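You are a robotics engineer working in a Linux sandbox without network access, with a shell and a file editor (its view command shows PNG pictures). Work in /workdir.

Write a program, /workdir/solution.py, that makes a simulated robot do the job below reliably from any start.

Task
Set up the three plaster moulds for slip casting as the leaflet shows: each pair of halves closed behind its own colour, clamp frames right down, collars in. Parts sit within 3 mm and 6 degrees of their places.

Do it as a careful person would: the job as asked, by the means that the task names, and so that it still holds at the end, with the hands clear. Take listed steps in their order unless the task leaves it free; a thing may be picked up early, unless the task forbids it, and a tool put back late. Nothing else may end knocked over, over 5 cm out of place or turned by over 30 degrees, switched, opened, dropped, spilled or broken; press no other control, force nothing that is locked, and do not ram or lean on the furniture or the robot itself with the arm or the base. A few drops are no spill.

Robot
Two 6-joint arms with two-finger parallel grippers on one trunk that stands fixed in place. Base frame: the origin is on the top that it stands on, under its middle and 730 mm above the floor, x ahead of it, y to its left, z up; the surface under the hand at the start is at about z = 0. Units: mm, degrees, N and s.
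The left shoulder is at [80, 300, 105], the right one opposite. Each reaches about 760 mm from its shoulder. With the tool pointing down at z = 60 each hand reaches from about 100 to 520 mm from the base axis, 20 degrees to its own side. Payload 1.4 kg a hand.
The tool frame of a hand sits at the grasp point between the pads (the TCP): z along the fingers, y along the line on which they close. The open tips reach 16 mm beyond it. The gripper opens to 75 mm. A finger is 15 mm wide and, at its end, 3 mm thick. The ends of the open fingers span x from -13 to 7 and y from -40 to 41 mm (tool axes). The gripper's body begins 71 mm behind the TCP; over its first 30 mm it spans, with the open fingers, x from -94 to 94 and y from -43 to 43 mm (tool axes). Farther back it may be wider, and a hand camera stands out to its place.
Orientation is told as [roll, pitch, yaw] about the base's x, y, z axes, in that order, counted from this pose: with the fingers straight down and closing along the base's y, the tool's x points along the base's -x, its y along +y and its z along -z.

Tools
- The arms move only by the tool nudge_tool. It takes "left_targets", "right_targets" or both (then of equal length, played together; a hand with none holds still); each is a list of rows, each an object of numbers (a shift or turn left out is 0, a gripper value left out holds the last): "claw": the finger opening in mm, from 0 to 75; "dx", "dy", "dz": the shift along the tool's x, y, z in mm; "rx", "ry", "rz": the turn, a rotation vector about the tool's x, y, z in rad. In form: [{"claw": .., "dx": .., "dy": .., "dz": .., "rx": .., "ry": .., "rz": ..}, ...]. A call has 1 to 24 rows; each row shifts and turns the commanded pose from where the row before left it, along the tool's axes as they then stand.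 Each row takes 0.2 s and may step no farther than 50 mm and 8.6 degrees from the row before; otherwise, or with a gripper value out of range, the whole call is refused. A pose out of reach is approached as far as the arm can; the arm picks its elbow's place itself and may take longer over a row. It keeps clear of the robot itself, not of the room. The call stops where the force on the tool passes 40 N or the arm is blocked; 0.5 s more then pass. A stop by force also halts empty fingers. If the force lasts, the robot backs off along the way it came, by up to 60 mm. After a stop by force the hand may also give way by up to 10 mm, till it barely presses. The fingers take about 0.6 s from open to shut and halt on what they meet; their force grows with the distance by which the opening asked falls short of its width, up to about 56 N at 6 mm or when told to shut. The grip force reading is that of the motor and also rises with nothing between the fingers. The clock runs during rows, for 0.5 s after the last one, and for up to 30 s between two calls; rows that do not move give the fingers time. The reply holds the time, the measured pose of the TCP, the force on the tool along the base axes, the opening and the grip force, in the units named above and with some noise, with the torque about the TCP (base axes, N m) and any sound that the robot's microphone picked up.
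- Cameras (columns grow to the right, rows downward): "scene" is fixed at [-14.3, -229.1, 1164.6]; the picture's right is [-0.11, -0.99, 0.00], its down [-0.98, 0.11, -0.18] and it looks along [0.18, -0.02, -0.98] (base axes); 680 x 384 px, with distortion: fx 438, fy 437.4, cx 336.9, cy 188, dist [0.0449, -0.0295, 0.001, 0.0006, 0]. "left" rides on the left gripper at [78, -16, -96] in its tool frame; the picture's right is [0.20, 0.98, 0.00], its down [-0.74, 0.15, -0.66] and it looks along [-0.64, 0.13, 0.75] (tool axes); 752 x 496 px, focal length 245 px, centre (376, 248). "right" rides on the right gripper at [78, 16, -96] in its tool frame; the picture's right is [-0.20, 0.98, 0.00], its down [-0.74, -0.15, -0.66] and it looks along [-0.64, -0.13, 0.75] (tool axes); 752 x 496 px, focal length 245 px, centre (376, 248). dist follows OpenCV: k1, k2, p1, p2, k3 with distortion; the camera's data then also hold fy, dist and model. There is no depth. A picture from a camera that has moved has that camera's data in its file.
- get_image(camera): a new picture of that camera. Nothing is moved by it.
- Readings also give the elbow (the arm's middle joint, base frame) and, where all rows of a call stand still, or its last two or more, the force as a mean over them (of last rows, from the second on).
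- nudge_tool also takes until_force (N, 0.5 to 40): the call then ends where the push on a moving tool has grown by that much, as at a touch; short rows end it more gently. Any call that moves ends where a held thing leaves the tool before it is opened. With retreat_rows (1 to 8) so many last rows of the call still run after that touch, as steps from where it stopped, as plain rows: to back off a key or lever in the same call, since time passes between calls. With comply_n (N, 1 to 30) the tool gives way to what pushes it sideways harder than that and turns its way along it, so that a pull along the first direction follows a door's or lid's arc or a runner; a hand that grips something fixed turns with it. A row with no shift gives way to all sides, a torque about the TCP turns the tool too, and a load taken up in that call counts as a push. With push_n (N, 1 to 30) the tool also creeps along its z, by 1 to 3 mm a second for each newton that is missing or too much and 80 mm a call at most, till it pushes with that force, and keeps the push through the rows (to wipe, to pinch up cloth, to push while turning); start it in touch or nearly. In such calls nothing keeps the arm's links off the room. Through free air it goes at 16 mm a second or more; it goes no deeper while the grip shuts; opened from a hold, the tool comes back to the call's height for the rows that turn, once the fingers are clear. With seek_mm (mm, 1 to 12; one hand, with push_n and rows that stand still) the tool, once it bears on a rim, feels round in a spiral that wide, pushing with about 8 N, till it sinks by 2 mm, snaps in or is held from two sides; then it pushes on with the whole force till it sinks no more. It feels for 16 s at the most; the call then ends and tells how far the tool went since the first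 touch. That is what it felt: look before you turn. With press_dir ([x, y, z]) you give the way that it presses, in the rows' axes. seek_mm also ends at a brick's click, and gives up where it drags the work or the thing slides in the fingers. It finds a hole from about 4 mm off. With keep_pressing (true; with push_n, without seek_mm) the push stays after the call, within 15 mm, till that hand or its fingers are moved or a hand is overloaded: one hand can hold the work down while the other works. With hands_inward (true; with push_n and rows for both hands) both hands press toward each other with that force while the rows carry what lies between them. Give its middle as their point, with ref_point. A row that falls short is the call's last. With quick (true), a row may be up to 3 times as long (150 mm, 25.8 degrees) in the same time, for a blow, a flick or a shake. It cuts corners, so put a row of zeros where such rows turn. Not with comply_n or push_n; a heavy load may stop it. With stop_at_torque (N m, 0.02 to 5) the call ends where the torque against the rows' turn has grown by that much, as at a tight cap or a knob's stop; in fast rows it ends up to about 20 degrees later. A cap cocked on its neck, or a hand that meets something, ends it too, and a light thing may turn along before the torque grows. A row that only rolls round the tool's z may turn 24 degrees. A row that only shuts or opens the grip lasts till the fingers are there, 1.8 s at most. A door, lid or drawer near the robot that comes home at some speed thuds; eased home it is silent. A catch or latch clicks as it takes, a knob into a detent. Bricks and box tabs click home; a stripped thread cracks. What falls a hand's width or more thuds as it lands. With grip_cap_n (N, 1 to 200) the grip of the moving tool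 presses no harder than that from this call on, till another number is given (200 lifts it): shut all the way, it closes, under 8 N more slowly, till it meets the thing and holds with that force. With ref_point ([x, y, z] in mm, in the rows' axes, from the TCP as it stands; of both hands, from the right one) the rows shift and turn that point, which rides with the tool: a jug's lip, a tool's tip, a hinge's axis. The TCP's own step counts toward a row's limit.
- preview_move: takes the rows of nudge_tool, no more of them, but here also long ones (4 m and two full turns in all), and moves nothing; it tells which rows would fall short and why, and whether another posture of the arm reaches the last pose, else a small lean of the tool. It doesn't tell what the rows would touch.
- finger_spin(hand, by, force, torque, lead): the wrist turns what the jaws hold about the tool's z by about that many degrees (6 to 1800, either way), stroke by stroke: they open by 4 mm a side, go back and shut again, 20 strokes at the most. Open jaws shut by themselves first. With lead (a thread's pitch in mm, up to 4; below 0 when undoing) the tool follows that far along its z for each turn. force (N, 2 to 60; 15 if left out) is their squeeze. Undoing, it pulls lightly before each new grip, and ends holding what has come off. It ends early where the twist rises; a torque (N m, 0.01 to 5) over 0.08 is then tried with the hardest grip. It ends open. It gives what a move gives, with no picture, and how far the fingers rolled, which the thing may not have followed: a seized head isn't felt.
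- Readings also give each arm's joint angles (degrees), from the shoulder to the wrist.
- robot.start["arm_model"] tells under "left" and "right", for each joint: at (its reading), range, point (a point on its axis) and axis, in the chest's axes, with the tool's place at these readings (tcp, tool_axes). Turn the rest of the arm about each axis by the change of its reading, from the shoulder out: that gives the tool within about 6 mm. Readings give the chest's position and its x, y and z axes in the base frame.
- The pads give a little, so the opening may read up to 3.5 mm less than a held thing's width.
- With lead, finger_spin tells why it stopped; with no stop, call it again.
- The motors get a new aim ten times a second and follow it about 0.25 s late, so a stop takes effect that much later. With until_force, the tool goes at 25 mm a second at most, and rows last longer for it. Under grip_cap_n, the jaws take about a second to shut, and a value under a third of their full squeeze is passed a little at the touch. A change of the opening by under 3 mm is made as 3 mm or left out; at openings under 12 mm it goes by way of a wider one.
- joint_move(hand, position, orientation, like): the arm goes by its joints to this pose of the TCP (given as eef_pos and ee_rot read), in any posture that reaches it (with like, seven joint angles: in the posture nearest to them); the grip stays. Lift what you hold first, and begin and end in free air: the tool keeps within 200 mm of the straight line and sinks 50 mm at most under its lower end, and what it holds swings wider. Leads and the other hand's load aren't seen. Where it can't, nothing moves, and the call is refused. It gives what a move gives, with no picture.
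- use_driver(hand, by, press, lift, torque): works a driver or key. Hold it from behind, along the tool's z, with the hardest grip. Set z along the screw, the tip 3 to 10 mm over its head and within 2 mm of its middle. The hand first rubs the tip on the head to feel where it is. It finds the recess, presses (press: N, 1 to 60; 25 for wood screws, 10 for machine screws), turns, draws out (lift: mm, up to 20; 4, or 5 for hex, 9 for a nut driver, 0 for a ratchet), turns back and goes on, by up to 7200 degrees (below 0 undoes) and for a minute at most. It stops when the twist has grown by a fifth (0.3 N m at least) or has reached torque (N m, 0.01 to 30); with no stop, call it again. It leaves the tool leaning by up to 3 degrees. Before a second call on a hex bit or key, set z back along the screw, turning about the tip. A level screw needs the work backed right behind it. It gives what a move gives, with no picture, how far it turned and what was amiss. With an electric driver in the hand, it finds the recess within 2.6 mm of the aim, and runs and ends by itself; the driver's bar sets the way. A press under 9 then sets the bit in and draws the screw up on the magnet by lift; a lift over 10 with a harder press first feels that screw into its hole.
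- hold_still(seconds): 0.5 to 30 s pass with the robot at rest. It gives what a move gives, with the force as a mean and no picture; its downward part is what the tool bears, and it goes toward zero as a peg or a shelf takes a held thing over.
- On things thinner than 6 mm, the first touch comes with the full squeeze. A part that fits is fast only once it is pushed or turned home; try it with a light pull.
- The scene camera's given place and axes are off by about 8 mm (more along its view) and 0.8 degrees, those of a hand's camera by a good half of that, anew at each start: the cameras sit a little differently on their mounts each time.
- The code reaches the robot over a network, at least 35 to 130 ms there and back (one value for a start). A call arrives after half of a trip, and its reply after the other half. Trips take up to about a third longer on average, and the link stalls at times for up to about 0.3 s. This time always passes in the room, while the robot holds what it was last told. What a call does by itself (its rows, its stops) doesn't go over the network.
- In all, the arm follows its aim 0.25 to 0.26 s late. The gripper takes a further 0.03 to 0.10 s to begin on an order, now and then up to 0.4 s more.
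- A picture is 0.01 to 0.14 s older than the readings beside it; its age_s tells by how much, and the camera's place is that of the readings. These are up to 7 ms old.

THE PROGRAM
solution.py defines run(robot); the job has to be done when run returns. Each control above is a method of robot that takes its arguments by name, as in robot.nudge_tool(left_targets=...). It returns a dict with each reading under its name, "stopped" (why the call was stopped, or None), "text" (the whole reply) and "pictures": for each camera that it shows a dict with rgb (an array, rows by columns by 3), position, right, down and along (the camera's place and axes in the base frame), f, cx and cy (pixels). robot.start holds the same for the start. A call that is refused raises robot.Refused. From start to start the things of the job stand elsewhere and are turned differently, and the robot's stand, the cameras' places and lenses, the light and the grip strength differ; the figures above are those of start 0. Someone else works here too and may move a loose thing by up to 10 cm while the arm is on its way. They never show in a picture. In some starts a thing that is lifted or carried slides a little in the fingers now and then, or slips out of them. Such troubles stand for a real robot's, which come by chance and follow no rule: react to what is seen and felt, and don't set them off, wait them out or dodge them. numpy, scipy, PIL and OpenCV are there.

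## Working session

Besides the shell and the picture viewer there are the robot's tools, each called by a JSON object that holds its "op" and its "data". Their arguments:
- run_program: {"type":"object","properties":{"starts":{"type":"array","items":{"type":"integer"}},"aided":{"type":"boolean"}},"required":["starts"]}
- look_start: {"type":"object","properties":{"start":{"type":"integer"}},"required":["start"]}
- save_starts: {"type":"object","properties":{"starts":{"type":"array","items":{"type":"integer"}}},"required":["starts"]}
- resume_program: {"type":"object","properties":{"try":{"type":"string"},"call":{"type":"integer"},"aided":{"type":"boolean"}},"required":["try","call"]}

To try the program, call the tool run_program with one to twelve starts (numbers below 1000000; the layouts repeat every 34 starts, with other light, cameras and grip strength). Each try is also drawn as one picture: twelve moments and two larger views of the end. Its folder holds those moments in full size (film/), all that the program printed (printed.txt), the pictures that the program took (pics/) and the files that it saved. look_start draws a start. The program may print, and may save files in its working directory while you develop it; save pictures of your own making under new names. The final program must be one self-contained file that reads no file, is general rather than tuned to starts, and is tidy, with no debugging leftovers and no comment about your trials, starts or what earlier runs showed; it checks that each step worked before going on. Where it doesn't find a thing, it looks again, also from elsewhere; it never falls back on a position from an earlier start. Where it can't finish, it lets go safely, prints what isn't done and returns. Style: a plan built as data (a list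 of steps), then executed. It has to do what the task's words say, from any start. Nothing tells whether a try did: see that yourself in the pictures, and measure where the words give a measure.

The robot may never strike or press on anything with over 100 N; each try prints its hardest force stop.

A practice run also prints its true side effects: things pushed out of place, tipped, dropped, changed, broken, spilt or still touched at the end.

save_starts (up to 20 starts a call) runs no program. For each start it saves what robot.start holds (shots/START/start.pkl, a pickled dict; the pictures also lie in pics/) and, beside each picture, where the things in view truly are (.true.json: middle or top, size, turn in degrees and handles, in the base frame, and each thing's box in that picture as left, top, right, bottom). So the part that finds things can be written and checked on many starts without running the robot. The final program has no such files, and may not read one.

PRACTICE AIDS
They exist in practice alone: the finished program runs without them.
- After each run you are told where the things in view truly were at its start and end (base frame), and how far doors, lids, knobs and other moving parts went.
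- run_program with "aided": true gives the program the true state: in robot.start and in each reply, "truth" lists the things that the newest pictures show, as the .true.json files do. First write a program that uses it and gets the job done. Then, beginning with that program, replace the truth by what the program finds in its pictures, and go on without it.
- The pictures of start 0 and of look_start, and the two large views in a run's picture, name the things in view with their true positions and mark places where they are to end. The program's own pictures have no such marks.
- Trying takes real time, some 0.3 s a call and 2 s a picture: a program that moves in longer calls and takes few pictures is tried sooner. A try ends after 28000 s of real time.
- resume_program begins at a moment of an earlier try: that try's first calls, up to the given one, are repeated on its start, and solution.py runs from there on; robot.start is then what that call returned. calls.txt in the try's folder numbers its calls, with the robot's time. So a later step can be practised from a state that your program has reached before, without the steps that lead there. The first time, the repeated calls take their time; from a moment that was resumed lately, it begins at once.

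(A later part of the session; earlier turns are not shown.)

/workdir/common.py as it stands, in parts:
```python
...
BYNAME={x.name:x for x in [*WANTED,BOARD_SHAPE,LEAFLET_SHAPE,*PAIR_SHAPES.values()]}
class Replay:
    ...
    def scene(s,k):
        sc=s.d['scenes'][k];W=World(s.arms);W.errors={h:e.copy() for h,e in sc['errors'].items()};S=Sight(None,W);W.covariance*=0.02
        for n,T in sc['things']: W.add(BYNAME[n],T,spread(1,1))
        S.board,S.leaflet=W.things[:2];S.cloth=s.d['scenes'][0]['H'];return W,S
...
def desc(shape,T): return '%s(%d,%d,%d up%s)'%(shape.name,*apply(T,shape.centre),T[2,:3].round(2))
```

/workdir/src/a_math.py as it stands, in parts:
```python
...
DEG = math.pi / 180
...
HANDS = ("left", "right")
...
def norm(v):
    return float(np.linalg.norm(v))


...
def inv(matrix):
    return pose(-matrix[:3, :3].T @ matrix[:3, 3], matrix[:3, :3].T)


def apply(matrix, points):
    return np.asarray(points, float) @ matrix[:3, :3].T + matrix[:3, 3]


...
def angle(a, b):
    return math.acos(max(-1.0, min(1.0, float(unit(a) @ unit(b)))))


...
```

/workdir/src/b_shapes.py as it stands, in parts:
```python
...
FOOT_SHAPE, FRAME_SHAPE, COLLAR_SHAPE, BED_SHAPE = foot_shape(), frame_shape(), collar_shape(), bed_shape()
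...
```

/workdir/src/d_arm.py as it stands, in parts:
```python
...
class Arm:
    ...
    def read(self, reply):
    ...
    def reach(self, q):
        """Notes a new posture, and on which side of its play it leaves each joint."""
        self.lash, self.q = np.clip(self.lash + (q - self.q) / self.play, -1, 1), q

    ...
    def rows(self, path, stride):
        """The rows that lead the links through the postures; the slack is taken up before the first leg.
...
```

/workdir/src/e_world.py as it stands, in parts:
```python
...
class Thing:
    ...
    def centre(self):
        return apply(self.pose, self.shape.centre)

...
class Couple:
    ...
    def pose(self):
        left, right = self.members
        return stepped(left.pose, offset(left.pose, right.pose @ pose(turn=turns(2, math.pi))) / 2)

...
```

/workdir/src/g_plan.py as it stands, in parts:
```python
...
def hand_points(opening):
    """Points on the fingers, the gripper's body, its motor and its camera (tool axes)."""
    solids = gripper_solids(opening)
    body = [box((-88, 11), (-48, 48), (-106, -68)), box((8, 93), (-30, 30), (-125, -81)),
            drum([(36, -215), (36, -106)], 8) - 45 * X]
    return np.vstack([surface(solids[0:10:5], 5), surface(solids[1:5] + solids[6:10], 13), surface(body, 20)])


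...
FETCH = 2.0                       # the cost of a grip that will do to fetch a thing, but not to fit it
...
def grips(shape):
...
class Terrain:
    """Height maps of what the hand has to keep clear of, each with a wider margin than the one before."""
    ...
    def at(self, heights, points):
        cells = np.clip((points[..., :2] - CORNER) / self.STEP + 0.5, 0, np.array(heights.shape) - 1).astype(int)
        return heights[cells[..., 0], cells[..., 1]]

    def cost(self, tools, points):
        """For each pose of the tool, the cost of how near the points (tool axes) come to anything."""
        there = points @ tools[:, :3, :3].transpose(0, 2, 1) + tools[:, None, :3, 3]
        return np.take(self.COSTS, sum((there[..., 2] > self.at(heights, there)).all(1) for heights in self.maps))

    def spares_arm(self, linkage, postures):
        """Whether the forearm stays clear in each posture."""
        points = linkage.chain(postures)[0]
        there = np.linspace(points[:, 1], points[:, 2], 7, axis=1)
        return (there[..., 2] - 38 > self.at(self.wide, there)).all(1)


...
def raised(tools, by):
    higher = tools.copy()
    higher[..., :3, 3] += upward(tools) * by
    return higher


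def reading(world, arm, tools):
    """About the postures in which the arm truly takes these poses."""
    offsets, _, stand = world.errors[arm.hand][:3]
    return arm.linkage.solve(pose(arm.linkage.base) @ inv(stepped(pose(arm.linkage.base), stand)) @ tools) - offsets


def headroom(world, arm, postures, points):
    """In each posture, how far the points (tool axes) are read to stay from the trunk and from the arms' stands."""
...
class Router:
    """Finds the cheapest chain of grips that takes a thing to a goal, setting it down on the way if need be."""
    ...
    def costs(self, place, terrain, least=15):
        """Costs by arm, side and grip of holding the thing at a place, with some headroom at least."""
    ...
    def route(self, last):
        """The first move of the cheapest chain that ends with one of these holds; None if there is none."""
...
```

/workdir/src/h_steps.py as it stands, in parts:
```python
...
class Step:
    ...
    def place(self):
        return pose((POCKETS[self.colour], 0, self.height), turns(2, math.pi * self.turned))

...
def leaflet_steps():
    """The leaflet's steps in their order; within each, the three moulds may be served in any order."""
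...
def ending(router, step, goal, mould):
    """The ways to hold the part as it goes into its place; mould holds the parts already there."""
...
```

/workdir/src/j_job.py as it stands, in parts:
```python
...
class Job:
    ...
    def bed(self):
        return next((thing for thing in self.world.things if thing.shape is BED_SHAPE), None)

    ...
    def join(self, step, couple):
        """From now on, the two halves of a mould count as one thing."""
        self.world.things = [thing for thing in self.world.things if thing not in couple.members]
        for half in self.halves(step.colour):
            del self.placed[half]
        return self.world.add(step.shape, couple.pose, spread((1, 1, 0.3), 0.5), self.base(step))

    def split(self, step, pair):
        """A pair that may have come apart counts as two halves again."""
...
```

View /workdir/runs/020_start156/film.png

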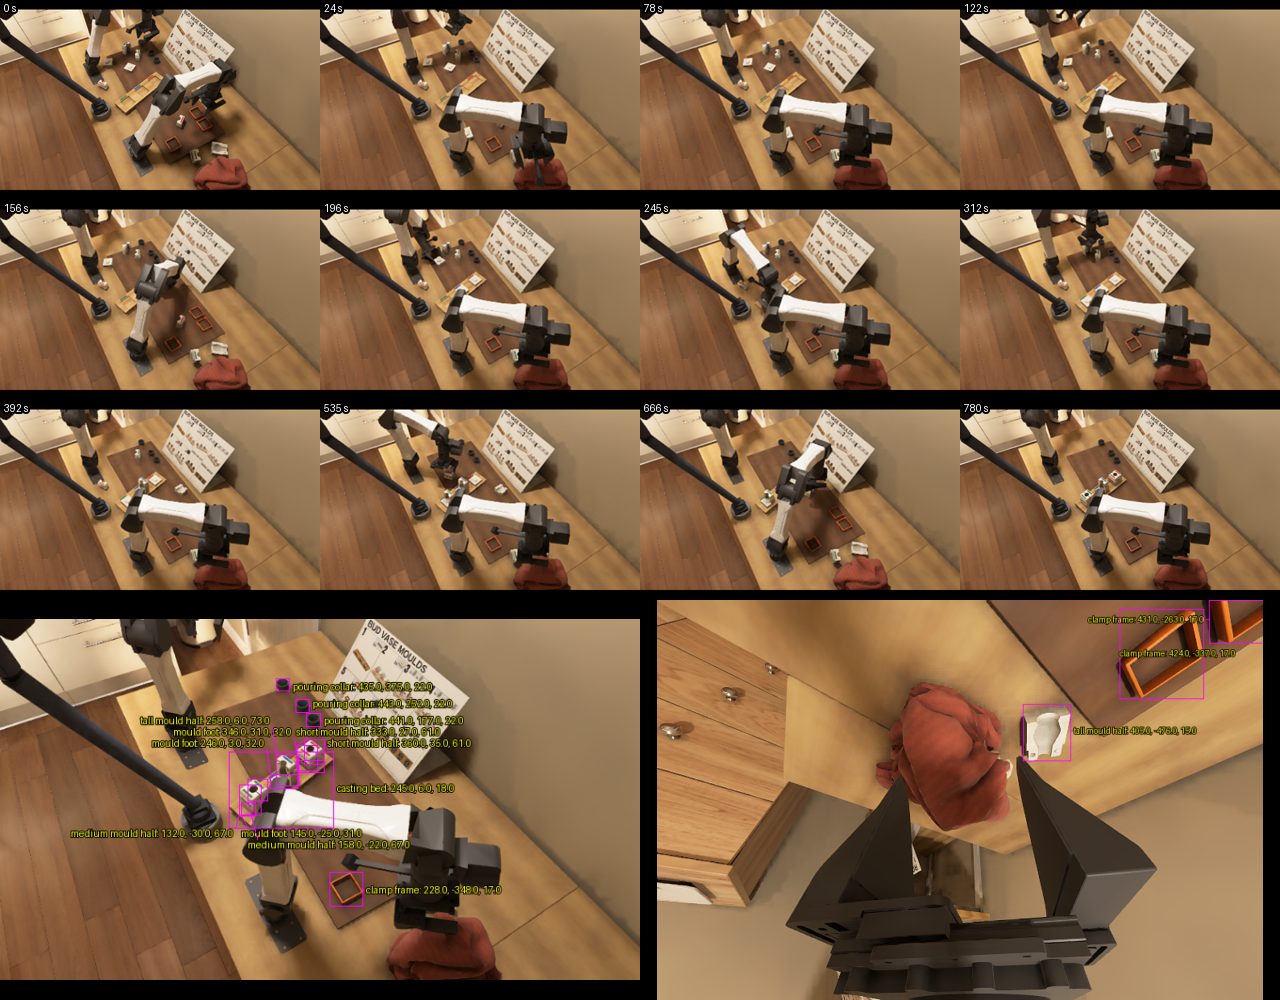

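```bash
cd /workdir && cat > t_why.py <<'EOF'
# t_why.py RUN x y stage colour [scene]: explains why there is no route
import sys
exec(open('common.py').read())
def why(r,place,terrain,top=8,only=None):
    W=r.world;R=r.reach(place[None])[0];rows=[]
    for i,k,g in np.argwhere(np.isfinite(R)):
        if only is not None and not only(r.grips[g]): continue
        T=place@r.sides[k,g];P=hand_points(r.grips[g].opening);out=[]
        for TT in (T,raised(T,25)):
            X_=apply(TT,P);pen=terrain.at(terrain.maps[0],X_)-X_[:,2];w=pen.argmax();out.append((round(float(pen[w]),1),P[w].round().tolist(),X_[w].round().tolist()))
        near=max(terrain.cost(T[None],P)[0],terrain.cost(raised(T,25)[None],P)[0]);q=reading(W,W.arms[i],T[None])
        rows.append((near,max(out)[0],HANDS[i],'g%d'%g,'w%d'%r.grips[g].width,'lean',round(angle(r.grips[g].pose[:3,2],-Z)/DEG),'reach',round(float(R[i,k,g]),1),max(out)[1:],'arm',bool(terrain.spares_arm(W.arms[i].linkage,q)[0]),'head',round(float(headroom(W,W.arms[i],q,hand_points(70)[::3])[0]))))
    print('   ',len(rows),'reachable')
    for x in sorted(rows)[:top]: print('   ',*x)
if __name__=='__main__':
    R=Replay(sys.argv[1]);W,S=R.scene(int(sys.argv[6]) if len(sys.argv)>6 else -1);x,y=map(int,sys.argv[2:4])
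    t=min(W.things[2:],key=lambda t:norm(t.centre[:2]-(x,y)));bed=[b for b in W.things if b.shape is BED_SHAPE][0]
    st=[s for stage in leaflet_steps() for s in stage if s.stage==sys.argv[4] and s.colour==sys.argv[5]][0]
    mould=[p for p in W.things[2:] if p is not bed and norm((p.centre-(bed.pose@st.place)[:3,3])[:2])<30]
    r=Router(S,t,lambda *a:0);print(desc(t.shape,t.pose),'mould',[m.shape.name for m in mould]);print('first',np.isfinite(r.first.costs).sum((1,2)),r.first.costs.min((1,2)))
    why(r,t.pose,r.terrain)
    e=ending(r,st,bed.pose@st.place,mould);print('end',np.isfinite(e.costs).sum((1,2)),e.costs.min((1,2)))
    why(r,bed.pose@st.place@pose((-st.gap-st.slide,0,st.depth)),Terrain(S,[t,*mould]),only=lambda g:angle(g.pose[:3,2],-Z)<41*DEG and g.cost<FETCH)
    print('route without risks',r.route(e))
EOF
export OMP_NUM_THREADS=1 OPENBLAS_NUM_THREADS=1; python t_why.py 020_start156 405 -476 "right half" blue | cut -c1-220; python t_why.py 020_start136 260 139 "right half" blue | cut -c1-220; python t_why.py 020_start162 148 -269 "right half" red | cut -c1-220; grep "== risk" runs/020_start{136,156,162}/log.txt | tail -30
```

```text
frame(416,-341,17 up[-0.01  0.01  1.  ]) mould ['blue half', 'foot']
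first [ 0 77] [inf  0.]
    95 reachable
    0.0 -7.2 right g17 w58 lean 40 reach 1.9 ([-6.0, 39.0, 16.0], [455.0, -344.0, 17.0]) arm True head 291
    0.0 -6.6 right g15 w58 lean 30 reach 1.1 ([-6.0, 39.0, 16.0], [455.0, -346.0, 16.0]) arm True head 291
    0.0 -6.3 right g1 w58 lean 40 reach 1.5 ([7.0, 39.0, 16.0], [456.0, -342.0, 16.0]) arm True head 283
    0.0 -6.3 right g1 w58 lean 40 reach 2.2 ([7.0, -39.0, 16.0], [455.0, -345.0, 16.0]) arm True head 287
    0.0 -6.3 right g11 w58 lean 10 reach 0.5 ([-6.0, -39.0, 16.0], [456.0, -339.0, 16.0]) arm True head 283
    0.0 -6.3 right g13 w58 lean 20 reach 0.7 ([-6.0, 39.0, 16.0], [455.0, -347.0, 16.0]) arm True head 290
    0.0 -6.3 right g9 w58 lean 0 reach 0.4 ([-6.0, 39.0, 16.0], [455.0, -349.0, 16.0]) arm True head 289
    0.0 -6.2 right g11 w58 lean 10 reach 0.5 ([-6.0, 39.0, 16.0], [455.0, -348.0, 16.0]) arm True head 289
end [0 0] [inf inf]
    64 reachable
    0.0 -17.8 left g1 w58 lean 40 reach 1.5 ([7.0, -39.0, 16.0], [190.0, -13.0, 45.0]) arm True head 151
    0.0 -17.8 left g9 w58 lean 0 reach 0.4 ([7.0, -36.0, 16.0], [231.0, -41.0, 45.0]) arm True head 129
    0.0 -17.8 left g9 w58 lean 0 reach 0.4 ([7.0, 36.0, 16.0], [245.0, -37.0, 45.0]) arm True head 121
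    0.0 -17.8 left g9 w58 lean 0 reach 0.8 ([7.0, -36.0, 16.0], [191.0, -7.0, 46.0]) arm True head 160
    0.0 -17.8 right g1 w58 lean 40 reach 1.6 ([7.0, -39.0, 16.0], [266.0, 5.0, 46.0]) arm True head 157
    0.0 -17.8 right g9 w58 lean 0 reach 0.4 ([1.0, 38.0, 16.0], [192.0, -15.0, 45.0]) arm True head 143
    0.0 -17.8 right g9 w58 lean 0 reach 0.4 ([7.0, -36.0, 16.0], [231.0, -41.0, 45.0]) arm True head 121
    0.0 -17.7 left g11 w58 lean 10 reach 1.0 ([-6.0, 39.0, 16.0], [222.0, 35.0, 46.0]) arm True head 153
route without risks None
blue half(262,140,44 up[-0.  0.  1.]) mould ['blue half', 'foot']
first [47 17] [0.   0.68]
    65 reachable
    0.0 -54.0 left g67 w50 lean 0 reach 1.0 ([7.0, -32.0, 16.0], [259.0, 107.0, 63.0]) arm True head 184
    0.0 -52.9 left g130 w25 lean 0 reach 1.0 ([1.0, -23.0, 16.0], [235.0, 154.0, 62.0]) arm True head 154
    0.0 -52.9 left g140 w25 lean 0 reach 1.0 ([7.0, -23.0, 16.0], [240.0, 127.0, 62.0]) arm True head 173
    0.0 -52.5 left g129 w25 lean 20 reach 1.3 ([2.0, -20.0, 16.0], [238.0, 154.0, 62.0]) arm True head 124
    0.0 -51.8 left g78 w50 lean 30 reach 1.7 ([-6.0, 32.0, 16.0], [263.0, 108.0, 61.0]) arm True head 114
    0.0 -51.1 left g81 w50 lean 30 reach 1.7 ([7.0, -32.0, 16.0], [262.0, 108.0, 61.0]) arm True head 129
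    0.0 -51.1 right g81 w50 lean 30 reach 1.7 ([7.0, -32.0, 16.0], [262.0, 108.0, 61.0]) arm True head 131
    0.0 -50.8 left g139 w25 lean 20 reach 1.3 ([7.0, -23.0, 16.0], [241.0, 125.0, 60.0]) arm True head 138
end [0 0] [inf inf]
    4 reachable
    0.0 -44.1 right g66 w56 lean 0 reach 1.4 ([-6.0, -36.0, 16.0], [77.0, -119.0, 69.0]) arm True head 56
    inf 2.4 left g45 w56 lean 40 reach 2.4 ([-67.0, -7.0, -68.0], [-18.0, -131.0, 86.0]) arm False head 61
    inf 2.4 left g46 w56 lean 40 reach 2.7 ([-67.0, -7.0, -68.0], [-23.0, -130.0, 86.0]) arm False head 61
    inf 3.4 left g47 w56 lean 40 reach 2.5 ([-67.0, -7.0, -68.0], [-21.0, -131.0, 85.0]) arm False head 60
route without risks None
red half(141,-270,16 up[ 0.96  0.01 -0.29]) mould ['red half', 'foot']
first [1 2] [5.42 4.66]
    30 reachable
    0.6 -3.0 right g118 w56 lean 140 reach 1.7 ([-6.0, -38.0, 16.0], [179.0, -282.0, 13.0]) arm True head 51
    0.6 -1.9 left g123 w56 lean 150 reach 1.4 ([7.0, 38.0, 16.0], [179.0, -282.0, 12.0]) arm True head 43
    0.6 -1.7 right g122 w56 lean 150 reach 2.7 ([-92.0, -61.0, -64.0], [257.0, -193.0, 11.0]) arm True head 50
    9.0 -3.4 right g116 w56 lean 130 reach 0.8 ([-6.0, -38.0, 16.0], [180.0, -280.0, 13.0]) arm True head 45
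    inf 1.5 right g144 w46 lean 90 reach 3.2 ([-92.0, -56.0, -64.0], [233.0, -385.0, -1.0]) arm True head 63
    inf 4.4 right g112 w56 lean 120 reach 0.2 ([68.0, 30.0, -81.0], [98.0, -288.0, 126.0]) arm True head 32
    inf 8.8 left g125 w56 lean 160 reach 2.1 ([93.0, 30.0, -81.0], [236.0, -168.0, 1.0]) arm True head 48
    inf 10.8 right g147 w46 lean 90 reach 1.5 ([78.0, -25.0, -81.0], [95.0, -308.0, 120.0]) arm True head 24
end [8 1] [1.24 5.42]
    30 reachable
    0.0 -20.2 left g62 w56 lean 0 reach 0.0 ([-6.0, -38.0, 16.0], [365.0, 79.0, 48.0]) arm True head 250
    0.0 -20.2 left g63 w56 lean 0 reach 0.1 ([-6.0, -36.0, 16.0], [360.0, 79.0, 48.0]) arm True head 245
    0.0 -19.2 left g68 w56 lean 10 reach 0.8 ([-6.0, 36.0, 16.0], [333.0, 145.0, 48.0]) arm True head 270
    0.0 -19.2 left g69 w56 lean 10 reach 0.8 ([-6.0, 36.0, 16.0], [329.0, 143.0, 47.0]) arm True head 265
    0.0 -19.0 left g58 w56 lean 10 reach 0.1 ([7.0, 38.0, 16.0], [322.0, 143.0, 47.0]) arm True head 229
    0.0 -19.0 left g59 w56 lean 10 reach 0.2 ([7.0, -38.0, 16.0], [350.0, 72.0, 47.0]) arm True head 225
    0.6 -20.2 left g66 w56 lean 0 reach 1.4 ([-6.0, -38.0, 16.0], [318.0, 141.0, 48.0]) arm True head 235
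    3.0 -8.8 left g55 w56 lean 20 reach 0.4 ([70.0, 25.0, -81.0], [241.0, 90.0, 115.0]) arm True head 203
route without risks None
runs/020_start156/log.txt:== risk left [162. 320.  32.] [-0.2 -0.6 -0.8] 0
runs/020_start156/log.txt:== risk left [162. 312.  36.] [-0.3  0.3 -0.9] inf
runs/020_start156/log.txt:== risk left [233.  -2.  47.] [ 0.6  0.2 -0.8] 0
runs/020_start156/log.txt:== risk left [165. 312.  29.] [-0.5  0.4 -0.8] 0
runs/020_start156/log.txt:== risk left [224. 280.  34.] [-0. -0. -1.] 0
runs/020_start156/log.txt:== risk right [157. -23.  76.] [ 0.  0. -1.] 0
runs/020_start156/log.txt:== risk left [152. -25.  76.] [ 0.  0. -1.] 0
runs/020_start156/log.txt:== risk left [ 66. 152.  25.] [-0.1 -0.1 -1. ] inf
runs/020_start156/log.txt:== risk left [ 62. 149.  25.] [-0.1 -0.1 -1. ] inf
runs/020_start156/log.txt:== risk left [ 63. 150.  25.] [-0.3 -0.2 -0.9] inf
runs/020_start156/log.txt:== risk left [ 68. 153.  25.] [-0.3 -0.2 -0.9] inf
runs/020_start156/log.txt:== risk left [ 65. 151.  24.] [-0.4 -0.3 -0.9] inf
runs/020_start156/log.txt:== risk left [ 69. 153.  24.] [-0.4 -0.3 -0.9] inf
runs/020_start156/log.txt:== risk left [ 77. 134.  45.] [-0.2  0.3 -0.9] 0
runs/020_start156/log.txt:== risk left [122. 160.  25.] [-0.2 -0.1 -1. ] 6
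runs/020_start156/log.txt:== risk left [118. 158.  25.] [-0.2 -0.1 -1. ] 6
runs/020_start156/log.txt:== risk right [132. 143.  44.] [-0.2  0.3 -0.9] 0
runs/020_start156/log.txt:== risk left [128. -31.  75.] [-0.3 -0.1 -0.9] 0
runs/020_start156/log.txt:== risk right [120. -34.  76.] [-0.  0. -1.] 0
runs/020_start162/log.txt:== risk left [176.  34.  46.] [ 0.  0. -1.] 0
runs/020_start162/log.txt:== risk left [ 148. -147.   29.] [ 0.2  0.  -1. ] 0
runs/020_start162/log.txt:== risk right [ 148. -147.   29.] [ 0.2  0.  -1. ] 0
runs/020_start162/log.txt:== risk right [176.  34.  46.] [ 0.  0. -1.] 0
runs/020_start162/log.txt:== risk left [189.  40.  76.] [-0.  0. -1.] 0
runs/020_start162/log.txt:== risk right [192.  41.  76.] [ 0.1  0.1 -1. ] 0
runs/020_start162/log.txt:== risk right [ 156. -246.   29.] [-0.1 -0.6 -0.8] 0
runs/020_start162/log.txt:== risk left [185.  42.  74.] [-0.  0. -1.] 0
runs/020_start162/log.txt:== risk right [188.  44.  74.] [ 0.2  0.1 -1. ] 0
runs/020_start162/log.txt:== risk right [159.  25.  74.] [-0.  0. -1.] 0
runs/020_start162/log.txt:== risk right [ 162. -285.   27.] [-0.4  0.5 -0.7] 0
```

```bash
cd /workdir && export OMP_NUM_THREADS=1 OPENBLAS_NUM_THREADS=1; cat > t_sc.py <<'EOF'
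import sys
exec(open('common.py').read())
R=Replay(sys.argv[1])
for k in map(int,sys.argv[2].split(',')):
    sc=R.d['scenes'][k];print(k,'n',sc['n'],' '.join(desc(BYNAME[n],T) if T[2,2]<.98 else '%s(%d,%d,%d)'%(n,*apply(T,BYNAME[n].centre)) for n,T in sc['things'][2:]))
EOF
python t_sc.py 020_start156 0,-1; head -12 runs/020_start156/log.txt | cut -c1-200; grep "==" runs/020_start156/log.txt | grep -v risk | head -12; cat src/f_find.py
```

```text
0 n 22 green half(272,-451,34) green half(345,256,38) blue half(311,348,44) bed(238,2,17) red half(316,-273,32) foot(261,203,20) collar(429,372,22) frame(416,-341,17) red half(64,150,22) foot(135,-237,15) frame(423,-265,17) collar(435,173,22) collar(437,249,22) foot(161,314,17) frame(221,-350,16)
-1 n 185 green half(122,-33,67) green half(152,-24,67) blue half(253,4,73) bed(237,2,17) red half(324,22,62) foot(239,0,31) collar(429,372,22) frame(416,-341,17) red half(353,31,62) foot(339,27,32) frame(423,-266,17) collar(435,173,22) collar(437,248,22) foot(137,-28,31) frame(220,-350,17) blue half(540,210,29 up[0.23 0.97 0.04])
  drive l 7 t2.2 F [1 0 2] w74.9 behind [ 0.4 -0.9  1.6  0.2 -0.5  0.4] h [ 1 -1  1  1 -1  1] 
  drive r 7 t2.2 F [1 0 2] w74.9 behind [-0.5 -0.3  0.6 -0.7  0.5 -0.8] h [-1 -1  1 -1  1 -1] 
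  drive l 12 t5.8 F [ 0 -1  1] w74.9 behind [ 0.6 -0.4  0.8  0.4  0.5  0.6] h [ 1 -1  1  1  1  1] 
  drive r 12 t5.8 F [2 1 2] w74.9 behind [ 0.8 -0.9  0.6  0.3  0.8  1.3] h [ 1 -1  1  1  1  1] 
  drive l 22 t11.1 F [1 0 1] w74.9 behind [-0.7  0.1  0.4 -0.9  0.3 -0.3] h [ 1 -1  1 -1  1  1] 
  drive r 22 t11.1 F [0 1 0] w74.9 behind [ 1.  -0.3  0.3  0.8 -0.1  0.2] h [ 1 -1  1  1  1 -1] 
  drive l 9 t13.9 F [ 0 -1 -2] w74.9 behind [ 1.   0.5 -1.  -0.6  0.3  0.3] h [ 1  1 -1 -1 -1 -1] 
  drive r 9 t13.9 F [-1 -1 -3] w74.9 behind [-0.2  0.5 -1.2  0.2 -0.1  0.5] h [-1  1 -1  1 -1  1] 
  drive l 9 t16.6 F [-1 -1 -2] w74.9 behind [ 0.2  0.3  0.4 -1.1 -0.   0.1] h [-1  1 -1 -1  1  1] 
  drive r 9 t16.6 F [-2 -1 -2] w74.9 behind [-0.2  0.5 -0.5 -0.4  0.6  0.5] h [-1  1 -1 -1  1  1] 
  drive l 17 t20.9 F [1 1 2] w74.9 behind [ 0.8 -1.2  0.6 -0.3  0.1  1.4] h [ 1 -1  1 -1 -1  1] 
  drive r 17 t20.9 F [2 0 1] w74.9 behind [-0.2 -0.4 -0.4  0.2  0.4 -0.2] h [-1 -1  1 -1  1 -1] 
== SCENE missing ['blue half']
== DO foot of the blue mould left True 0.00 [262. 204.  20.] 0 56
== RESULT foot of the blue mould [-0.0 -0.5 -1.0 0.2 0.2 -0.5] []
== DO foot of the red mould right True 8.50 [ 135. -238.   17.] 30 56
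== RESULT foot of the red mould [0.7 0.3 -0.9 0.2 -0.2 -0.1] []
== DO foot of the green mould left False 9.20 [161. 315.  17.] 45 56
== DO foot of the green mould left True 0.00 [224. 280.  21.] 0 56
== RESULT foot of the green mould [-0.1 -0.5 -0.9 0.5 -0.1 -0.4] []
== SCENE missing []
== DO left half of the blue mould left True 0.40 [311. 349.  44.] 10 56
== RESULT left half of the blue mould [-0.7 -0.5 1.2 0.3 -0.0 -0.1] []
== DO left half of the red mould right True 0.60 [ 316. -273.   32.] 10 56


# ---------------------------------------------------------------- finding things

CELL = 4.0
CORNER, EXTENT = np.array([-80.0, -840.0]), np.array([200, 420])
GRID = CORNER + CELL * np.moveaxis(np.indices(EXTENT), 0, -1)


def robot_solids(linkage, q):
    """Solids around an arm's links."""
    points = linkage.chain(q)[0]
    knots = np.vstack([np.linspace(a, b, 4, endpoint=False) for a, b in zip(points, points[1:])] + [points[-1]])
    ball = drum([(22, -38), (42, -14), (42, 14), (22, 38)], 8)
    return [np.vstack([a + ball, b + ball]) for a, b in zip(knots, knots[1:])]


def base_solids(linkage):
    return [linkage.base + drum([(46, 0), (46, 130)]), linkage.base + box((-38, 38), (-102, 102), (0, 5))]


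MAST = [drum([(22, z)]) - X * (z - 100) / 4.5 for z in range(100, 500, 50)]
TRUNK = [drum([(52, 0), (52, 40), (36, 115)])] + [np.vstack(pair) for pair in zip(MAST, MAST[1:])]


# Tests on a pixel's tints and on its brightness.
COLOURS = {
    "white": lambda a, b, light: (abs(a - b / 2 - 0.14) < 0.09) & (abs(b - light / 880) < 0.15) & (light > 55),
    "dark": lambda a, b, light: (abs(a - b / 2 - 0.13) < 0.08) & (abs(b - 0.29) < 0.12) & (light < 150),
    "orange": lambda a, b, light: (a < light / 1200 - 0.22) & (b < -0.22) & (a > b - 0.2),
    "red": lambda a, b, light: (a < -0.15) & (a < b - 0.17) & (b > -0.3),
    "green": lambda a, b, light: (a > 0.22) & (a - b / 1.5 > 0.2 + light / 1500) & (b < 0.3),
    "blue": lambda a, b, light: (a > 0.2) & (b > 0.42),
    "brown": lambda a, b, light: (abs(a - b / 2) < 0.05) & (abs(b) < 0.15),
    "wood": lambda a, b, light: (abs(a - b / 2 - 0.18) < 0.13) & (b < light / 900 - 0.13) & (b > -0.35)}


class View(Picture):
    """A hand camera's picture, with the state that the robot was in."""

    def __init__(self, arm, data, others=()):
        super().__init__(data)
        self.hand, self.linkage, self.mount, self.q, self.lash = arm.hand, arm.linkage, arm.mount, arm.q, arm.lash
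        self.gains, self.free = arm.gains, ~self.painted(gripper_solids(arm.opening), inv(self.mount), 3)
        for other in others:
            self.free &= ~self.painted(robot_solids(other.linkage, other.q), inv(self.camera), 4)
            self.free &= ~self.painted(gripper_solids(other.opening), inv(self.camera) @ other.linkage.tool(other.q), 12)
        self.unexplained = self.free.copy()

    def palette(self):
        """For each pixel, one bit for each of the COLOURS."""
        tints = self.tints(self.gains)
        return np.packbits([test(*tints) for test in COLOURS.values()], 0, "little")[0]

    def coloured(self, colour):
        return self.palette & (1 << list(COLOURS).index(colour)) > 0

    def from_above(self, image, height):
        """The image as it lies on a level plane, over the grid."""
        back = inv(self.camera)
        plane = np.column_stack([back[:3, 1] * CELL, back[:3, 0] * CELL, apply(back, [*CORNER, height])])
        lens = np.array([[self.f, 0, self.middle[0]], [0, self.f, self.middle[1]], [0, 0, 1]])
        warped = cv2.warpPerspective(image.astype(np.uint8), lens @ plane, tuple(EXTENT[::-1].tolist()),
                                     flags=cv2.INTER_NEAREST | cv2.WARP_INVERSE_MAP)
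        return warped * (GRID @ back[2, :2] + back[2, 2] * height + back[2, 3] > 20)

    def likeness(self, shape, fit, hiders=()):
        """How well edges and colours speak for a fit; about 1 for a plain view of the right thing."""
        open_ = self.free.copy()
        for other, seen in hiders:
            if norm(apply(seen, other.centre)) < norm(apply(fit.seen, shape.centre)):
                open_ &= ~self.painted(other.corners, seen)
        body, score = self.painted(shape.corners, fit.seen) & open_, 0.0
        for colour, corners, face in shape.patches:
            if (fit.seen[:3, :3] @ face) @ unit(apply(fit.seen, corners[0])) < -0.15:
                mark = self.painted([corners], fit.seen) & open_
                score += 16 * ((mark & self.coloured(colour)).sum() - 0.35 * mark.sum())
                body &= ~self.painted([corners], fit.seen, 1)
        score += (body & self.coloured(shape.colour)).sum() - 0.3 * body.sum()
        if shape.colour == "white":
            score -= 10 * sum((body & self.coloured(colour)).sum() for colour in POCKETS)
        size = 42 if shape.colour == "white" else shape.radius
        area = (apply(fit.seen, shape.centre)[2] / self.f) ** 2 / (3 * size ** 2)
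        return score * area + (fit.support - 0.5) * fit.length * shape.spacing / (4 * size)


def votes(views, image, height):
    """Over the grid: the share of the views, the near ones first, in which the image is set; and their weight."""
    total = weight = 0
    for view in views:
        nearness = 1 / (1 + (((GRID - view.camera[:2, 3]) ** 2).sum(2) / 280 ** 2) ** 2)
        total = total + nearness * view.from_above(image(view) & view.unexplained, height)
        weight = weight + nearness * view.from_above(view.unexplained, height)
    return (total / (weight + 0.15)).astype(np.float32), weight


def find_board(views):
    """A first guess of the board's pose."""
    share = votes(views, lambda v: v.coloured("brown"), BOARD)[0] - votes(views, lambda v: v.coloured("wood"), BOARD)[0]
    size = np.ptp(BOARD_SHAPE.outline[:, :2], axis=0) / CELL
    sums = cv2.blur(share, tuple(size[::-1].astype(int).tolist()), borderType=cv2.BORDER_CONSTANT)
    return pose([*GRID.reshape(-1, 2)[sums.argmax()], 0])


def fit_board(view, seen, doubt):
    """Lays the board over the brown in a picture, then onto its edges."""
    rows, columns = np.nonzero(view.free[::9, ::9] & (view.coloured("brown") | view.coloured("wood"))[::9, ::9])
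    rays = view.rays(9.0 * np.column_stack([columns, rows]))
    signs = np.where(view.coloured("brown")[9 * rows, 9 * columns], 0.8, -0.15)      # the bed may hide a part of it
    chance, stiffness, half = np.random.default_rng(0), np.linalg.inv(doubt), BOARD_SHAPE.outline.max(0)[:2]

    def worth(step):
        back = inv(stepped(seen, step))
        ways = rays @ back[:3, :3].T
        hits = back[:2, 3] + ways[:, :2] * (back[2, 3] - BOARD) / np.maximum(-ways[:, 2:], 1e-6)
        return signs @ np.clip(0.5 + (half - np.abs(hits)).min(1) / 8, 0, 1) - step @ stiffness @ step / 2

    middle, scatter = np.zeros(6), doubt
    for _ in range(7):
        best = np.array(sorted(chance.multivariate_normal(middle, scatter, 120), key=worth)[-15:])
        middle, scatter = best.mean(0), 0.8 * np.cov(best.T) + 0.2 * scatter
    return fit_shape(view, BOARD_SHAPE, stepped(seen, middle), (seen, stiffness / 2), reaches=(6, 4, 3, 2, 2))


def in_front(view, shape, place, things):
    """Those of the things that may hide a part of the shape, with their poses in the camera."""
    back = inv(view.camera)
    aim = apply(back @ place, shape.centre)
    hiders = []
    for thing in things:
        other = apply(back, thing.centre)
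        gap = norm(other - aim * np.clip(other @ aim / (aim @ aim), 0, 1))
        if thing.shape is not BOARD_SHAPE and not thing.absent and gap < shape.radius + thing.shape.radius:
            hiders.append((thing.shape, back @ thing.pose))
    return hiders


def resting(shape, up, yaw, anchor=None):
    """The pose of a shape that rests on the plane z = 0, one of its axes up and its anchor over the origin."""
    turn = rot(Z * yaw) @ aligning(up, Z)
    middle = turn @ (shape.centre if anchor is None else anchor)
    return pose([-middle[0], -middle[1], -(shape.outline @ turn[2]).min()], turn)


def on_board(board, points):
    """How far inside the board's outline the points lie."""
    return (BOARD_SHAPE.outline.max(0)[:2] - np.abs(apply(inv(board), points)[..., :2])).min(-1)


def inward(board, spot):
    """The direction in which the board lies from its edge nearest to a spot."""
    return unit([on_board(board, spot + way) - on_board(board, spot) for way in (X, Y, Z)])


def grounds(board, spot):
    """The planes that a thing may rest on at a spot: the board, the table, or the slope across the board's edge."""
    depth = on_board(board, spot)
    planes = [pose([*spot[:2], BOARD * (depth > -10)])]
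    if -40 < depth < 10:
        planes.append(pose([*spot[:2], min(BOARD, BOARD + 0.2 * depth)], rot(np.cross(inward(board, spot), Z) * 0.2)))
    return planes


def perches(things, spot, lift):
    """The planes, about so high, on which a fallen thing may lie on top of other things or lean against them."""
    near = [apply(t.pose, shape_points(t.shape)) for t in things if t.shape in PARTS and not t.absent]
    points = np.vstack([[(*spot[:2], 0)], *near])
    if points[np.linalg.norm(points[:, :2] - spot[:2], axis=1) < 45, 2].max() < max(14, lift):
        return []
    level = pose([*spot[:2], BOARD + max(6, lift)])
    return [level] + [level @ pose(turn=rot(turns(2, yaw * DEG) @ X * 0.4)) for yaw in range(0, 360, 60)]


def clearest(views, spot, radius):
    """The views in the order of how well they show a place."""
    def worth(view):
        there = apply(inv(view.camera), spot + drum([(radius, -10), (radius, 20)], 8))
        return (view.shows(view.pixels(there)) & (there[:, 2] > 20)).mean() ** 3 / max(180, norm(there.mean(0))) \
            * (norm(there.mean(0)) < 520)
    return sorted((view for view in views if worth(view) > 1 / 1400), key=worth, reverse=True)


@dataclass(eq=False)
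class Guess:
    shape: Shape
    pose: np.ndarray
    doubt: np.ndarray
    ground: float = 0.0       # the height of what it is taken to lie on
    scores: list = field(default_factory=list)

    def weigh(self, view, things):
        """Fits the guess to one more view."""
        seen, axes = inv(view.camera) @ self.pose, in_axes(view.camera)
        own, hiders = axes @ self.doubt @ axes.T, in_front(view, self.shape, self.pose, things)
        blur = spread(2 + norm(seen[:3, 3]) / 100, 1.5)
        fit = track(view, self.shape, seen, own + blur, hiders)
        self.scores.append(view.likeness(self.shape, fit, hiders))
        if fit.support > 0.5:
            gain = own @ np.linalg.inv(np.eye(6) + fit.info @ (own + blur))
            self.pose = stepped(self.pose, axes.T @ gain @ (fit.pull - fit.info @ offset(fit.seen, seen)))
            self.doubt = axes.T @ (own - gain @ fit.info @ own) @ axes

    @property
    def score(self):
        lowest = apply(self.pose, self.shape.outline)[:, 2].min()
        misfit = max(0, -4.5 - lowest, lowest - 4.5 - max(BOARD, 1.3 * self.ground))
        return sum(self.scores) / (len(self.scores) + 0.5) - misfit / 20

    def overlaps(self, things):
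        inner = apply(self.pose, self.shape.centre + 0.6 * (self.shape.outline - self.shape.centre))
        return any((apply(inv(t.pose), inner) @ planes[:, :3].T + planes[:, 3]).max(1).min() < -3
                   for t in things if not t.absent and t.shape is not BOARD_SHAPE for planes in t.shape.planes)


def identify(everything, spot, planes, ways, things):
    """The likeliest things at a spot. Each way (a shape, its axis that is up, its point at the spot) is tried."""
    views, tried = clearest(everything, spot, 35), []
    large = ways[0][0] is BED_SHAPE
    doubt = spread((7, 7, 5), 3 if large else 6)
    for view in views[:2]:
        back, near, starts = inv(view.camera), in_front(view, FOOT_SHAPE, pose(spot), things), []
        reach = 4 + 26 * view.f / max(100, apply(back, spot)[2])
        for (shape, up, anchor), ground in itertools.product(ways, planes[:1] if large else planes):
            span = 360 / len(shape.twins) if abs(up[2]) > 0.99 else 360
            tries = [view.slide(shape, back @ ground @ resting(shape, up, yaw * DEG, anchor), reach, near)
                     for yaw in np.arange(0, span, 4 if large else 12)]
            scores = np.array([score for score, _ in tries])
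            peaks = np.flatnonzero((scores >= np.roll(scores, 1)) & (scores >= np.roll(scores, -1)))
            for rank, i in enumerate(peaks[np.argsort(-scores[peaks])][:3]):
                head_start = 0.1 * (rank == 0 and abs(up[2]) > 0.99)
                starts.append((scores[i] + head_start, Guess(shape, view.camera @ tries[i][1], doubt, ground[2, 3])))
        for _, guess in sorted(starts, key=lambda start: -start[0])[:16]:
            guess.weigh(view, things)
            tried.append(guess)
    for count in (8, 3):
        tried = sorted((g for g in tried if not g.overlaps(things)), key=lambda g: -g.score)[:count]
        if tried:
            views = clearest(everything, apply(tried[0].pose, tried[0].shape.centre), 35)[:5]
        for guess in tried:
            guess.scores, guess.doubt = [], doubt / 2
            for view in views:
                guess.weigh(view, things)
    return sorted(tried, key=lambda g: -g.score)


# What gives a thing away: a colour at a height, the size of its blot, the least share of the views, and the shapes.
CLUES = [("green", 24, 7, 0.1, [BED_SHAPE]), ("blue", 24, 7, 0.1, [BED_SHAPE]),
         *((colour, HEIGHTS[colour] + 6, 7, 0.07, [shape]) for colour, shape in HALF_SHAPES.items()),
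         ("white", 24, 12, 0.25, [FOOT_SHAPE, *HALF_SHAPES.values()]),
         ("orange", 17, 20, 0.08, [FRAME_SHAPE]), ("dark", 22, 11, 0.25, [COLLAR_SHAPE])]
WANTED = {BED_SHAPE: 1, FOOT_SHAPE: 3, FRAME_SHAPE: 3, COLLAR_SHAPE: 3, **dict.fromkeys(HALF_SHAPES.values(), 2)}
PARTS = [*WANTED, *PAIR_SHAPES.values()]
SURE, POSSIBLE = 0.55, 0.4
LIFTS = (0, 22, 45, 75)           # how high over the board a fallen thing is looked for


def ways_to_lie(shapes, colour, fallen):
    """What a blot of colour may be: a mark on an upright thing, or the thing itself in any of its resting poses."""
    ways = []
    for shape in shapes:
        marks = [(shape, Z, corners.mean(0)) for name, corners, _ in shape.patches if name == colour]
        ways += marks[:1] or [(shape, up, None) for up in shape.ups + shape.tumbles * fallen]
    return ways


class Sight:
    """Takes pictures, finds things in them and keeps the world up to date."""

    def __init__(self, robot, world):
        self.robot, self.world = robot, world
        self.board = self.leaflet = None
        self.cloth = np.zeros(EXTENT, np.float32)
        self.fixtures = TRUNK + [solid for arm in world.arms for solid in base_solids(arm.linkage)]

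    def snap(self, arm):
        reply = self.robot.get_image(camera=arm.hand)
        view = View(arm, reply["pictures"][arm.hand], [other for other in self.world.arms if other is not arm])
        view.camera = self.world.camera(view)
        note_view(view, reply)  #DEV
        return view

    def settle(self, views):
        """Finds the board and the leaflet, and by the board the errors of the arms."""
        world = self.world
        self.board = world.add(BOARD_SHAPE, find_board(views), spread((25, 25, 0.1), (0.05, 0.05, 2)))
        for view in views:
            world.advance(view)
            seen, _, doubt = world.sight(view, self.board)
            fit = fit_board(view, seen, doubt)
            if fit.support > 0.5 and fit.length > 20:
                world.observe(view, self.board, fit)
        for view in views:
            self.follow(view)
        guess = Guess(LEAFLET_SHAPE, self.board.pose @ pose(175 * X), spread((12, 25, 3), (0.3, 3, 1)))
        for view in clearest(views, apply(guess.pose, LEAFLET_SHAPE.centre), 60)[:8]:
            guess.weigh(view, [])
        self.leaflet = world.add(LEAFLET_SHAPE, guess.pose, spread(1, 0.1))

    def follow(self, view, first=(), hiders=()):
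        """Fits the known things to a view; gives the fits of those that should show in it."""
        world, fits = self.world, {}
        world.advance(view)
        view.camera = world.camera(view)
        for thing in sorted(world.things, key=lambda t: (t not in first, t.shape.radius < 100,
                                                         norm(t.centre - view.camera[:3, 3]))):
            if thing.absent or thing is self.leaflet or norm(thing.centre - view.camera[:3, 3]) > 380 + thing.shape.radius:
                continue
            seen, _, doubt = world.sight(view, thing)
            near = [*in_front(view, thing.shape, thing.pose, set(world.things) - {thing}), *hiders]
            if view.edges(thing.shape, seen, near)[3].sum() < 25:
                continue
            fits[thing] = fit = track(view, thing.shape, seen, doubt, near)
            if len(thing.shape.parts) > 1 and fit.lopsided:
                thing.misses += 1
            elif fit.support > 0.6:
                world.observe(view, thing, fit)
                view.camera, thing.misses = world.camera(view), 0
            elif fit.support < 0.35 and fit.length * thing.shape.spacing > 4 * thing.shape.radius:
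                thing.misses += 1
        log_view(view, fits, hiders)  #DEV
        return fits

    def sway(self, bed):
        """How a bed that juts out over the board's edge may rock on it, as a doubt of its pose."""
        pockets = apply(bed.pose, [(x, 0, 0) for x in POCKETS.values()])
        depths = on_board(self.board.pose, pockets)
        way = inward(self.board.pose, pockets[depths.argmin()])
        pivot = pockets[depths.argmin()] - way * depths.min()
        step = lever(bed.pose[:3, 3] - pivot) @ np.r_[0, 0, 0, np.cross(way, Z)] * 1.5 * DEG
        return np.outer(step, step) * (depths.min() < 12 and depths.max() > -60)

    def seeds(self, views, colour, height, size, least):
        """Spots where the views agree on a colour that no known thing accounts for, the clearest first."""
        share = cv2.GaussianBlur(votes(views, lambda v: v.coloured(colour), height)[0], (0, 0), size / CELL)
        peaks = (share == cv2.dilate(share, np.ones((11, 11), np.uint8))) & (share > least)
        spots = np.column_stack([GRID[peaks], np.full(peaks.sum(), height)])[np.argsort(-share[peaks])]
        behind = apply(inv(self.leaflet.pose), spots)
        return spots[(spots[:, 0] > -45) & (spots[:, 0] < 640) & (on_board(self.board.pose, spots) > -260)
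                     & ((behind[:, 0] < -5) | (np.abs(behind[:, 1]) > 235))]

    def account(self, views, things):
        """Masks what is known already; of the bed only its marks, since something may lie on it."""
        solids = [apply(thing.pose, corners) for thing in things if thing is not self.board and not thing.absent
                  for corners in ([patch[1] for patch in thing.shape.patches] if thing.shape is BED_SHAPE
                                  else thing.shape.corners)]
        for view in views:
            view.unexplained = view.free & ~view.painted(self.fixtures + solids, inv(view.camera), 3)

    def unmoved(self, views):
        """Guesses that the lost things still are where they were."""
        for thing in (thing for thing in self.world.things if thing.lost):
            guess = Guess(thing.shape, thing.pose, spread(3, 2), apply(thing.pose, thing.shape.outline)[:, 2].min())
            for view in clearest(views, thing.centre, 35)[:5]:
                guess.weigh(view, self.world.things)
            if len(guess.scores) > 1 and not guess.overlaps(self.world.things):
                yield guess

    def discover(self, views, wanted, fallen, thorough):
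        """Guesses for the things that are wanted (a count for each shape), the surest first."""
        found = [guess for guess in self.unmoved(views) if guess.score > 1.3 * SURE]
        for lift, (colour, height, size, least, shapes) in itertools.product([None, *LIFTS * thorough], CLUES):
            shapes, tried = [shape for shape in shapes if wanted.get(shape)], []
            for _ in range(2 if lift is not None else 24 if len(shapes) > 1 else 9):
                if all(sum(g.shape is shape and g.score > SURE for g in found) >= wanted[shape] for shape in shapes):
                    break
                things = self.world.things + [Thing(g.shape, g.pose, None) for g in found if g.score > SURE or not fallen]
                self.account(views, things)
                spots = ((spot, grounds(self.board.pose, spot) if lift is None else perches(things, spot, lift))
                         for spot in self.seeds(views, colour, height + (lift or 0), size, least)
                         if all(norm(spot - other) > 20 for other in tried))
                spot, planes = next(((spot, planes) for spot, planes in spots if planes), (None, None))
                if spot is None:
                    break
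                best = [guess for guess in identify(views, spot, planes, ways_to_lie(shapes, colour, fallen), things)[:1]
                        if guess.score > (SURE if colour in POCKETS else POSSIBLE)]
                found += best
                if fallen or not best:
                    tried.append(spot)
        return sorted(found, key=lambda g: -g.score)

    def missing(self):
        counts = {shape: count - sum(t.shape.parts.count(shape) for t in self.world.things if not t.lost)
                  for shape, count in WANTED.items()}
        return {shape: count for shape, count in counts.items() if count}

    def seat(self, shape, place):
        """The pose and its doubt; a thing that lies level on the board or on the table is set down on it."""
        up = shape.up(place)
        level = pose(place[:3, 3], aligning(place[:3, :3] @ up, Z) @ place[:3, :3])
        corners = apply(level, shape.outline)
        lowest = corners[:, 2].min()
        depths = on_board(self.board.pose, corners[corners[:, 2] < lowest + 1])
        if angle(place[:3, :3] @ up, Z) * shape.radius < 4.5 + 2 * (shape is COLLAR_SHAPE) and (
                depths.mean() > 6 or depths.max() < -3):
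            ground = BOARD * (depths.mean() > 0)
            if abs(lowest - ground) < 8:
                return shifted(level, (ground - lowest) * Z), spread((6, 6, 0.4), (0.3, 0.3, 3))
        return place, spread((6, 6, 5), 3)

    def take_stock(self, views, least=POSSIBLE, fallen=False, thorough=False):
        """Looks for what is missing in the views, and enters what it finds in the world."""
        world, found = self.world, []
        for guess in self.discover(views, self.missing(), fallen, thorough):
            if guess.shape in self.missing() and guess.score > least and not (fallen and guess.overlaps(found)):
                lost = [thing for thing in world.things if thing.lost and thing.shape is guess.shape]
                found.append(min(lost, key=lambda t: norm(t.pose[:3, 3] - guess.pose[:3, 3])) if lost
                             else world.add(guess.shape, guess.pose, guess.doubt))
                world.put(found[-1], guess.pose, guess.doubt)
        for _ in range(2 if found else 0):
            for thing in found:
                world.put(thing, *self.seat(thing.shape, thing.pose))
            for view in views:
                self.follow(view)

    def clutter(self, views):
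        """Over the grid, the height of the red cloth that lies about, carved from its outlines."""
        self.account(views, self.world.things)
        blots = {}
        for view in views:
            red = view.coloured("red") & view.unexplained
            warm = cv2.morphologyEx((red | view.coloured("orange") & view.unexplained).astype(np.uint8),
                                    cv2.MORPH_CLOSE, np.ones((7, 7), np.uint8))
            count, labels = cv2.connectedComponents(warm)
            blots[view] = np.zeros_like(warm)
            for label in np.flatnonzero(np.bincount(labels[red], minlength=count) > 400):
                cv2.fillConvexPoly(blots[view], cv2.convexHull(np.argwhere((labels == label) & red)[:, ::-1]), 1)
        heights = np.zeros(EXTENT, np.float32)
        for height in range(10, 170, 10):
            share, weight = votes(views, lambda v: blots[v] > 0, height)
            heights[(share * (weight + 0.15) > 0.7 * weight) & (weight > 0.15) & (heights == height - 10)] = height
        heights = cv2.morphologyEx(heights, cv2.MORPH_OPEN, disc(3))
        count, labels = cv2.connectedComponents((heights > 0).astype(np.uint8))
        heap = (np.bincount(labels[heights > 70], minlength=count) > 60)[labels] & (heights > 0)
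        return heap * np.minimum(heights, 30 + 2.5 * CELL * cv2.distanceTransform(heap.astype(np.uint8), cv2.DIST_L2, 5))
```

```bash
cd /workdir && export OMP_NUM_THREADS=1 OPENBLAS_NUM_THREADS=1; cat t_find2.py; cat vw.py; python - <<'EOF'
exec(open('common.py').read())
R=Replay('020_start156')
print([(i,s['n'],len(s['things'])) for i,s in enumerate(R.d['scenes'])][:10])
spot=np.array([398,-478,15.])
for n in range(0,90):
    if n in R.V:
        v=R.V[n];p=apply(inv(v['camera']),spot);u=245*p[:2]/p[2]+(376,248)
        if p[2]>20 and 0<u[0]<752 and 0<u[1]<496 and norm(p)<520: print(n,v['hand'],u.round(),round(norm(p)))
EOF
```

```text
# t_find2.py part nparts [runs..]: replays the survey; errors against the truth
import sys
exec(open('t_board.py').read().split("if __name__")[0])
def survey_of(r):
    if '009_' in r:
        arms,W,views=load_survey(r);return W,views
    R=Replay(os.path.basename(r));W=World(R.arms);return W,[R.view(n) for n in range(22)]
if __name__=='__main__':
  runs=[glob.glob(f'runs/{x}*')[0] for x in sys.argv[3:]] or sorted(glob.glob('runs/018*')+glob.glob('runs/017*')+glob.glob('runs/009*'))
  for r in runs[int(sys.argv[1])::int(sys.argv[2])]:
    st=int(r.split('start')[1]);t0=time.time();W,views=survey_of(r);S=Sight(None,W)
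    for v in views: v.camera=W.camera(v)
    S.settle(views);S.take_stock(views);H=S.clutter(views);th=truths(st);E=[];bad=''
    for t in W.things[2:]:
        c=t.shape.centre.copy();c[0]=-12.5 if 'half' in t.shape.name else c[0];p=apply(t.pose,c)
        e=p-min((x['centre'] for x in th if mk(x['name']) is t.shape),key=lambda x:norm(x-p),default=p+99)
        if norm(e)>35: bad+=' ?'+desc(t.shape,t.pose)
        else: E.append(np.r_[e,p[1]])
    E=np.array(E);sup={h:[] for h in HANDS}
    for v in views:
        f=S.follow(v)
        if S.board in f: sup[v.hand].append(f[S.board].support)
    print(r[5:],'%.0fs'%(time.time()-t0),[s.name for s in S.missing()],bad,'err',np.abs(E[:,:3]).max(0).round(),'board',[(round(np.median(x),2),round(np.percentile(x,20),2)) for x in map(list,sup.values())],int(H.max()),flush=True)
# vw.py run n1,n2,.. [radius|full] [cols] [raw]: overlay of logged fits -> v/a.png
import sys
exec(open('/workdir/common.py').read())
r=glob.glob(f'/workdir/runs/{sys.argv[1]}*')[0];d=pickle.load(open(r+'/log.pkl','rb'));fs=[f for f in sorted(glob.glob(r+'/pics/*t.png'),key=lambda f:int(os.path.basename(f).split('_')[0])) if not os.path.basename(f).startswith('000')]
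names={x.name:x for x in [*WANTED,BOARD_SHAPE,*PAIR_SHAPES.values()]};V={v['n']:v for v in d['views']};ims=[];ns=[int(x) for x in sys.argv[2].split(',')]
R=sys.argv[3] if len(sys.argv)>3 else '110';cols=int(sys.argv[4]) if len(sys.argv)>4 else 2;mode=sys.argv[5] if len(sys.argv)>5 else 'fit'
for n in ns:
    v=V[n];p=Picture(loadpic(fs[n]));items=[(names[f[0]],f[4] if mode=='post' else f[1]) for f in v['fits']]+[(names[a],T) for a,T in v['load']]
    if R=='full': x0,y0,x1,y1=0,0,752,496;sc=1400/cols/752
    else:
        c=p.pixels(apply(inv(v['mount']),[[0,0,22]]))[0];k=int(R);x0,y0=(c-k).astype(int);x1,y1=x0+2*k,y0+2*k;sc=1400/cols/2/k
    im=np.array(Image.fromarray(p.rgb).crop((x0,y0,x1,y1)).resize((round((x1-x0)*sc),round((y1-y0)*sc)),Image.BICUBIC))
    for i,(s,T) in enumerate(items if mode!='raw' else []):
        for q in p.edges(s,T,[it for j,it in enumerate(items) if j!=i and it[0] is not BOARD_SHAPE])[1]:
            cv2.circle(im,tuple(np.round(((q-(x0,y0)+0.5)*sc-0.5)*4).astype(int).tolist()),5 if sc>1.5 else 2,(255,0,255) if i>=len(v['fits']) else (0,255,255),-1,cv2.LINE_AA,2)
    ims.append(np.ascontiguousarray(im[::-1,::-1]))
sheet(ims,'/workdir/v/a.png',cols,[str(n) for n in ns])
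[(0, 22, 17), (1, 22, 17), (2, 32, 17), (3, 46, 17), (4, 55, 17), (5, 72, 18), (6, 72, 18), (7, 82, 18), (8, 87, 17), (9, 89, 18)]
1 right [238. 154.] 356
7 right [ 12. 100.] 455
13 right [342. 234.] 375
15 right [473. 160.] 338
19 right [468. 229.] 408
21 right [286. 226.] 416
32 right [279. 460.] 428
37 right [256. 490.] 418
67 right [509. 304.] 438
82 right [373. 289.] 360
83 right [374. 311.] 343
84 right [372. 311.] 342
85 right [372. 343.] 328
86 right [373. 323.] 337
```

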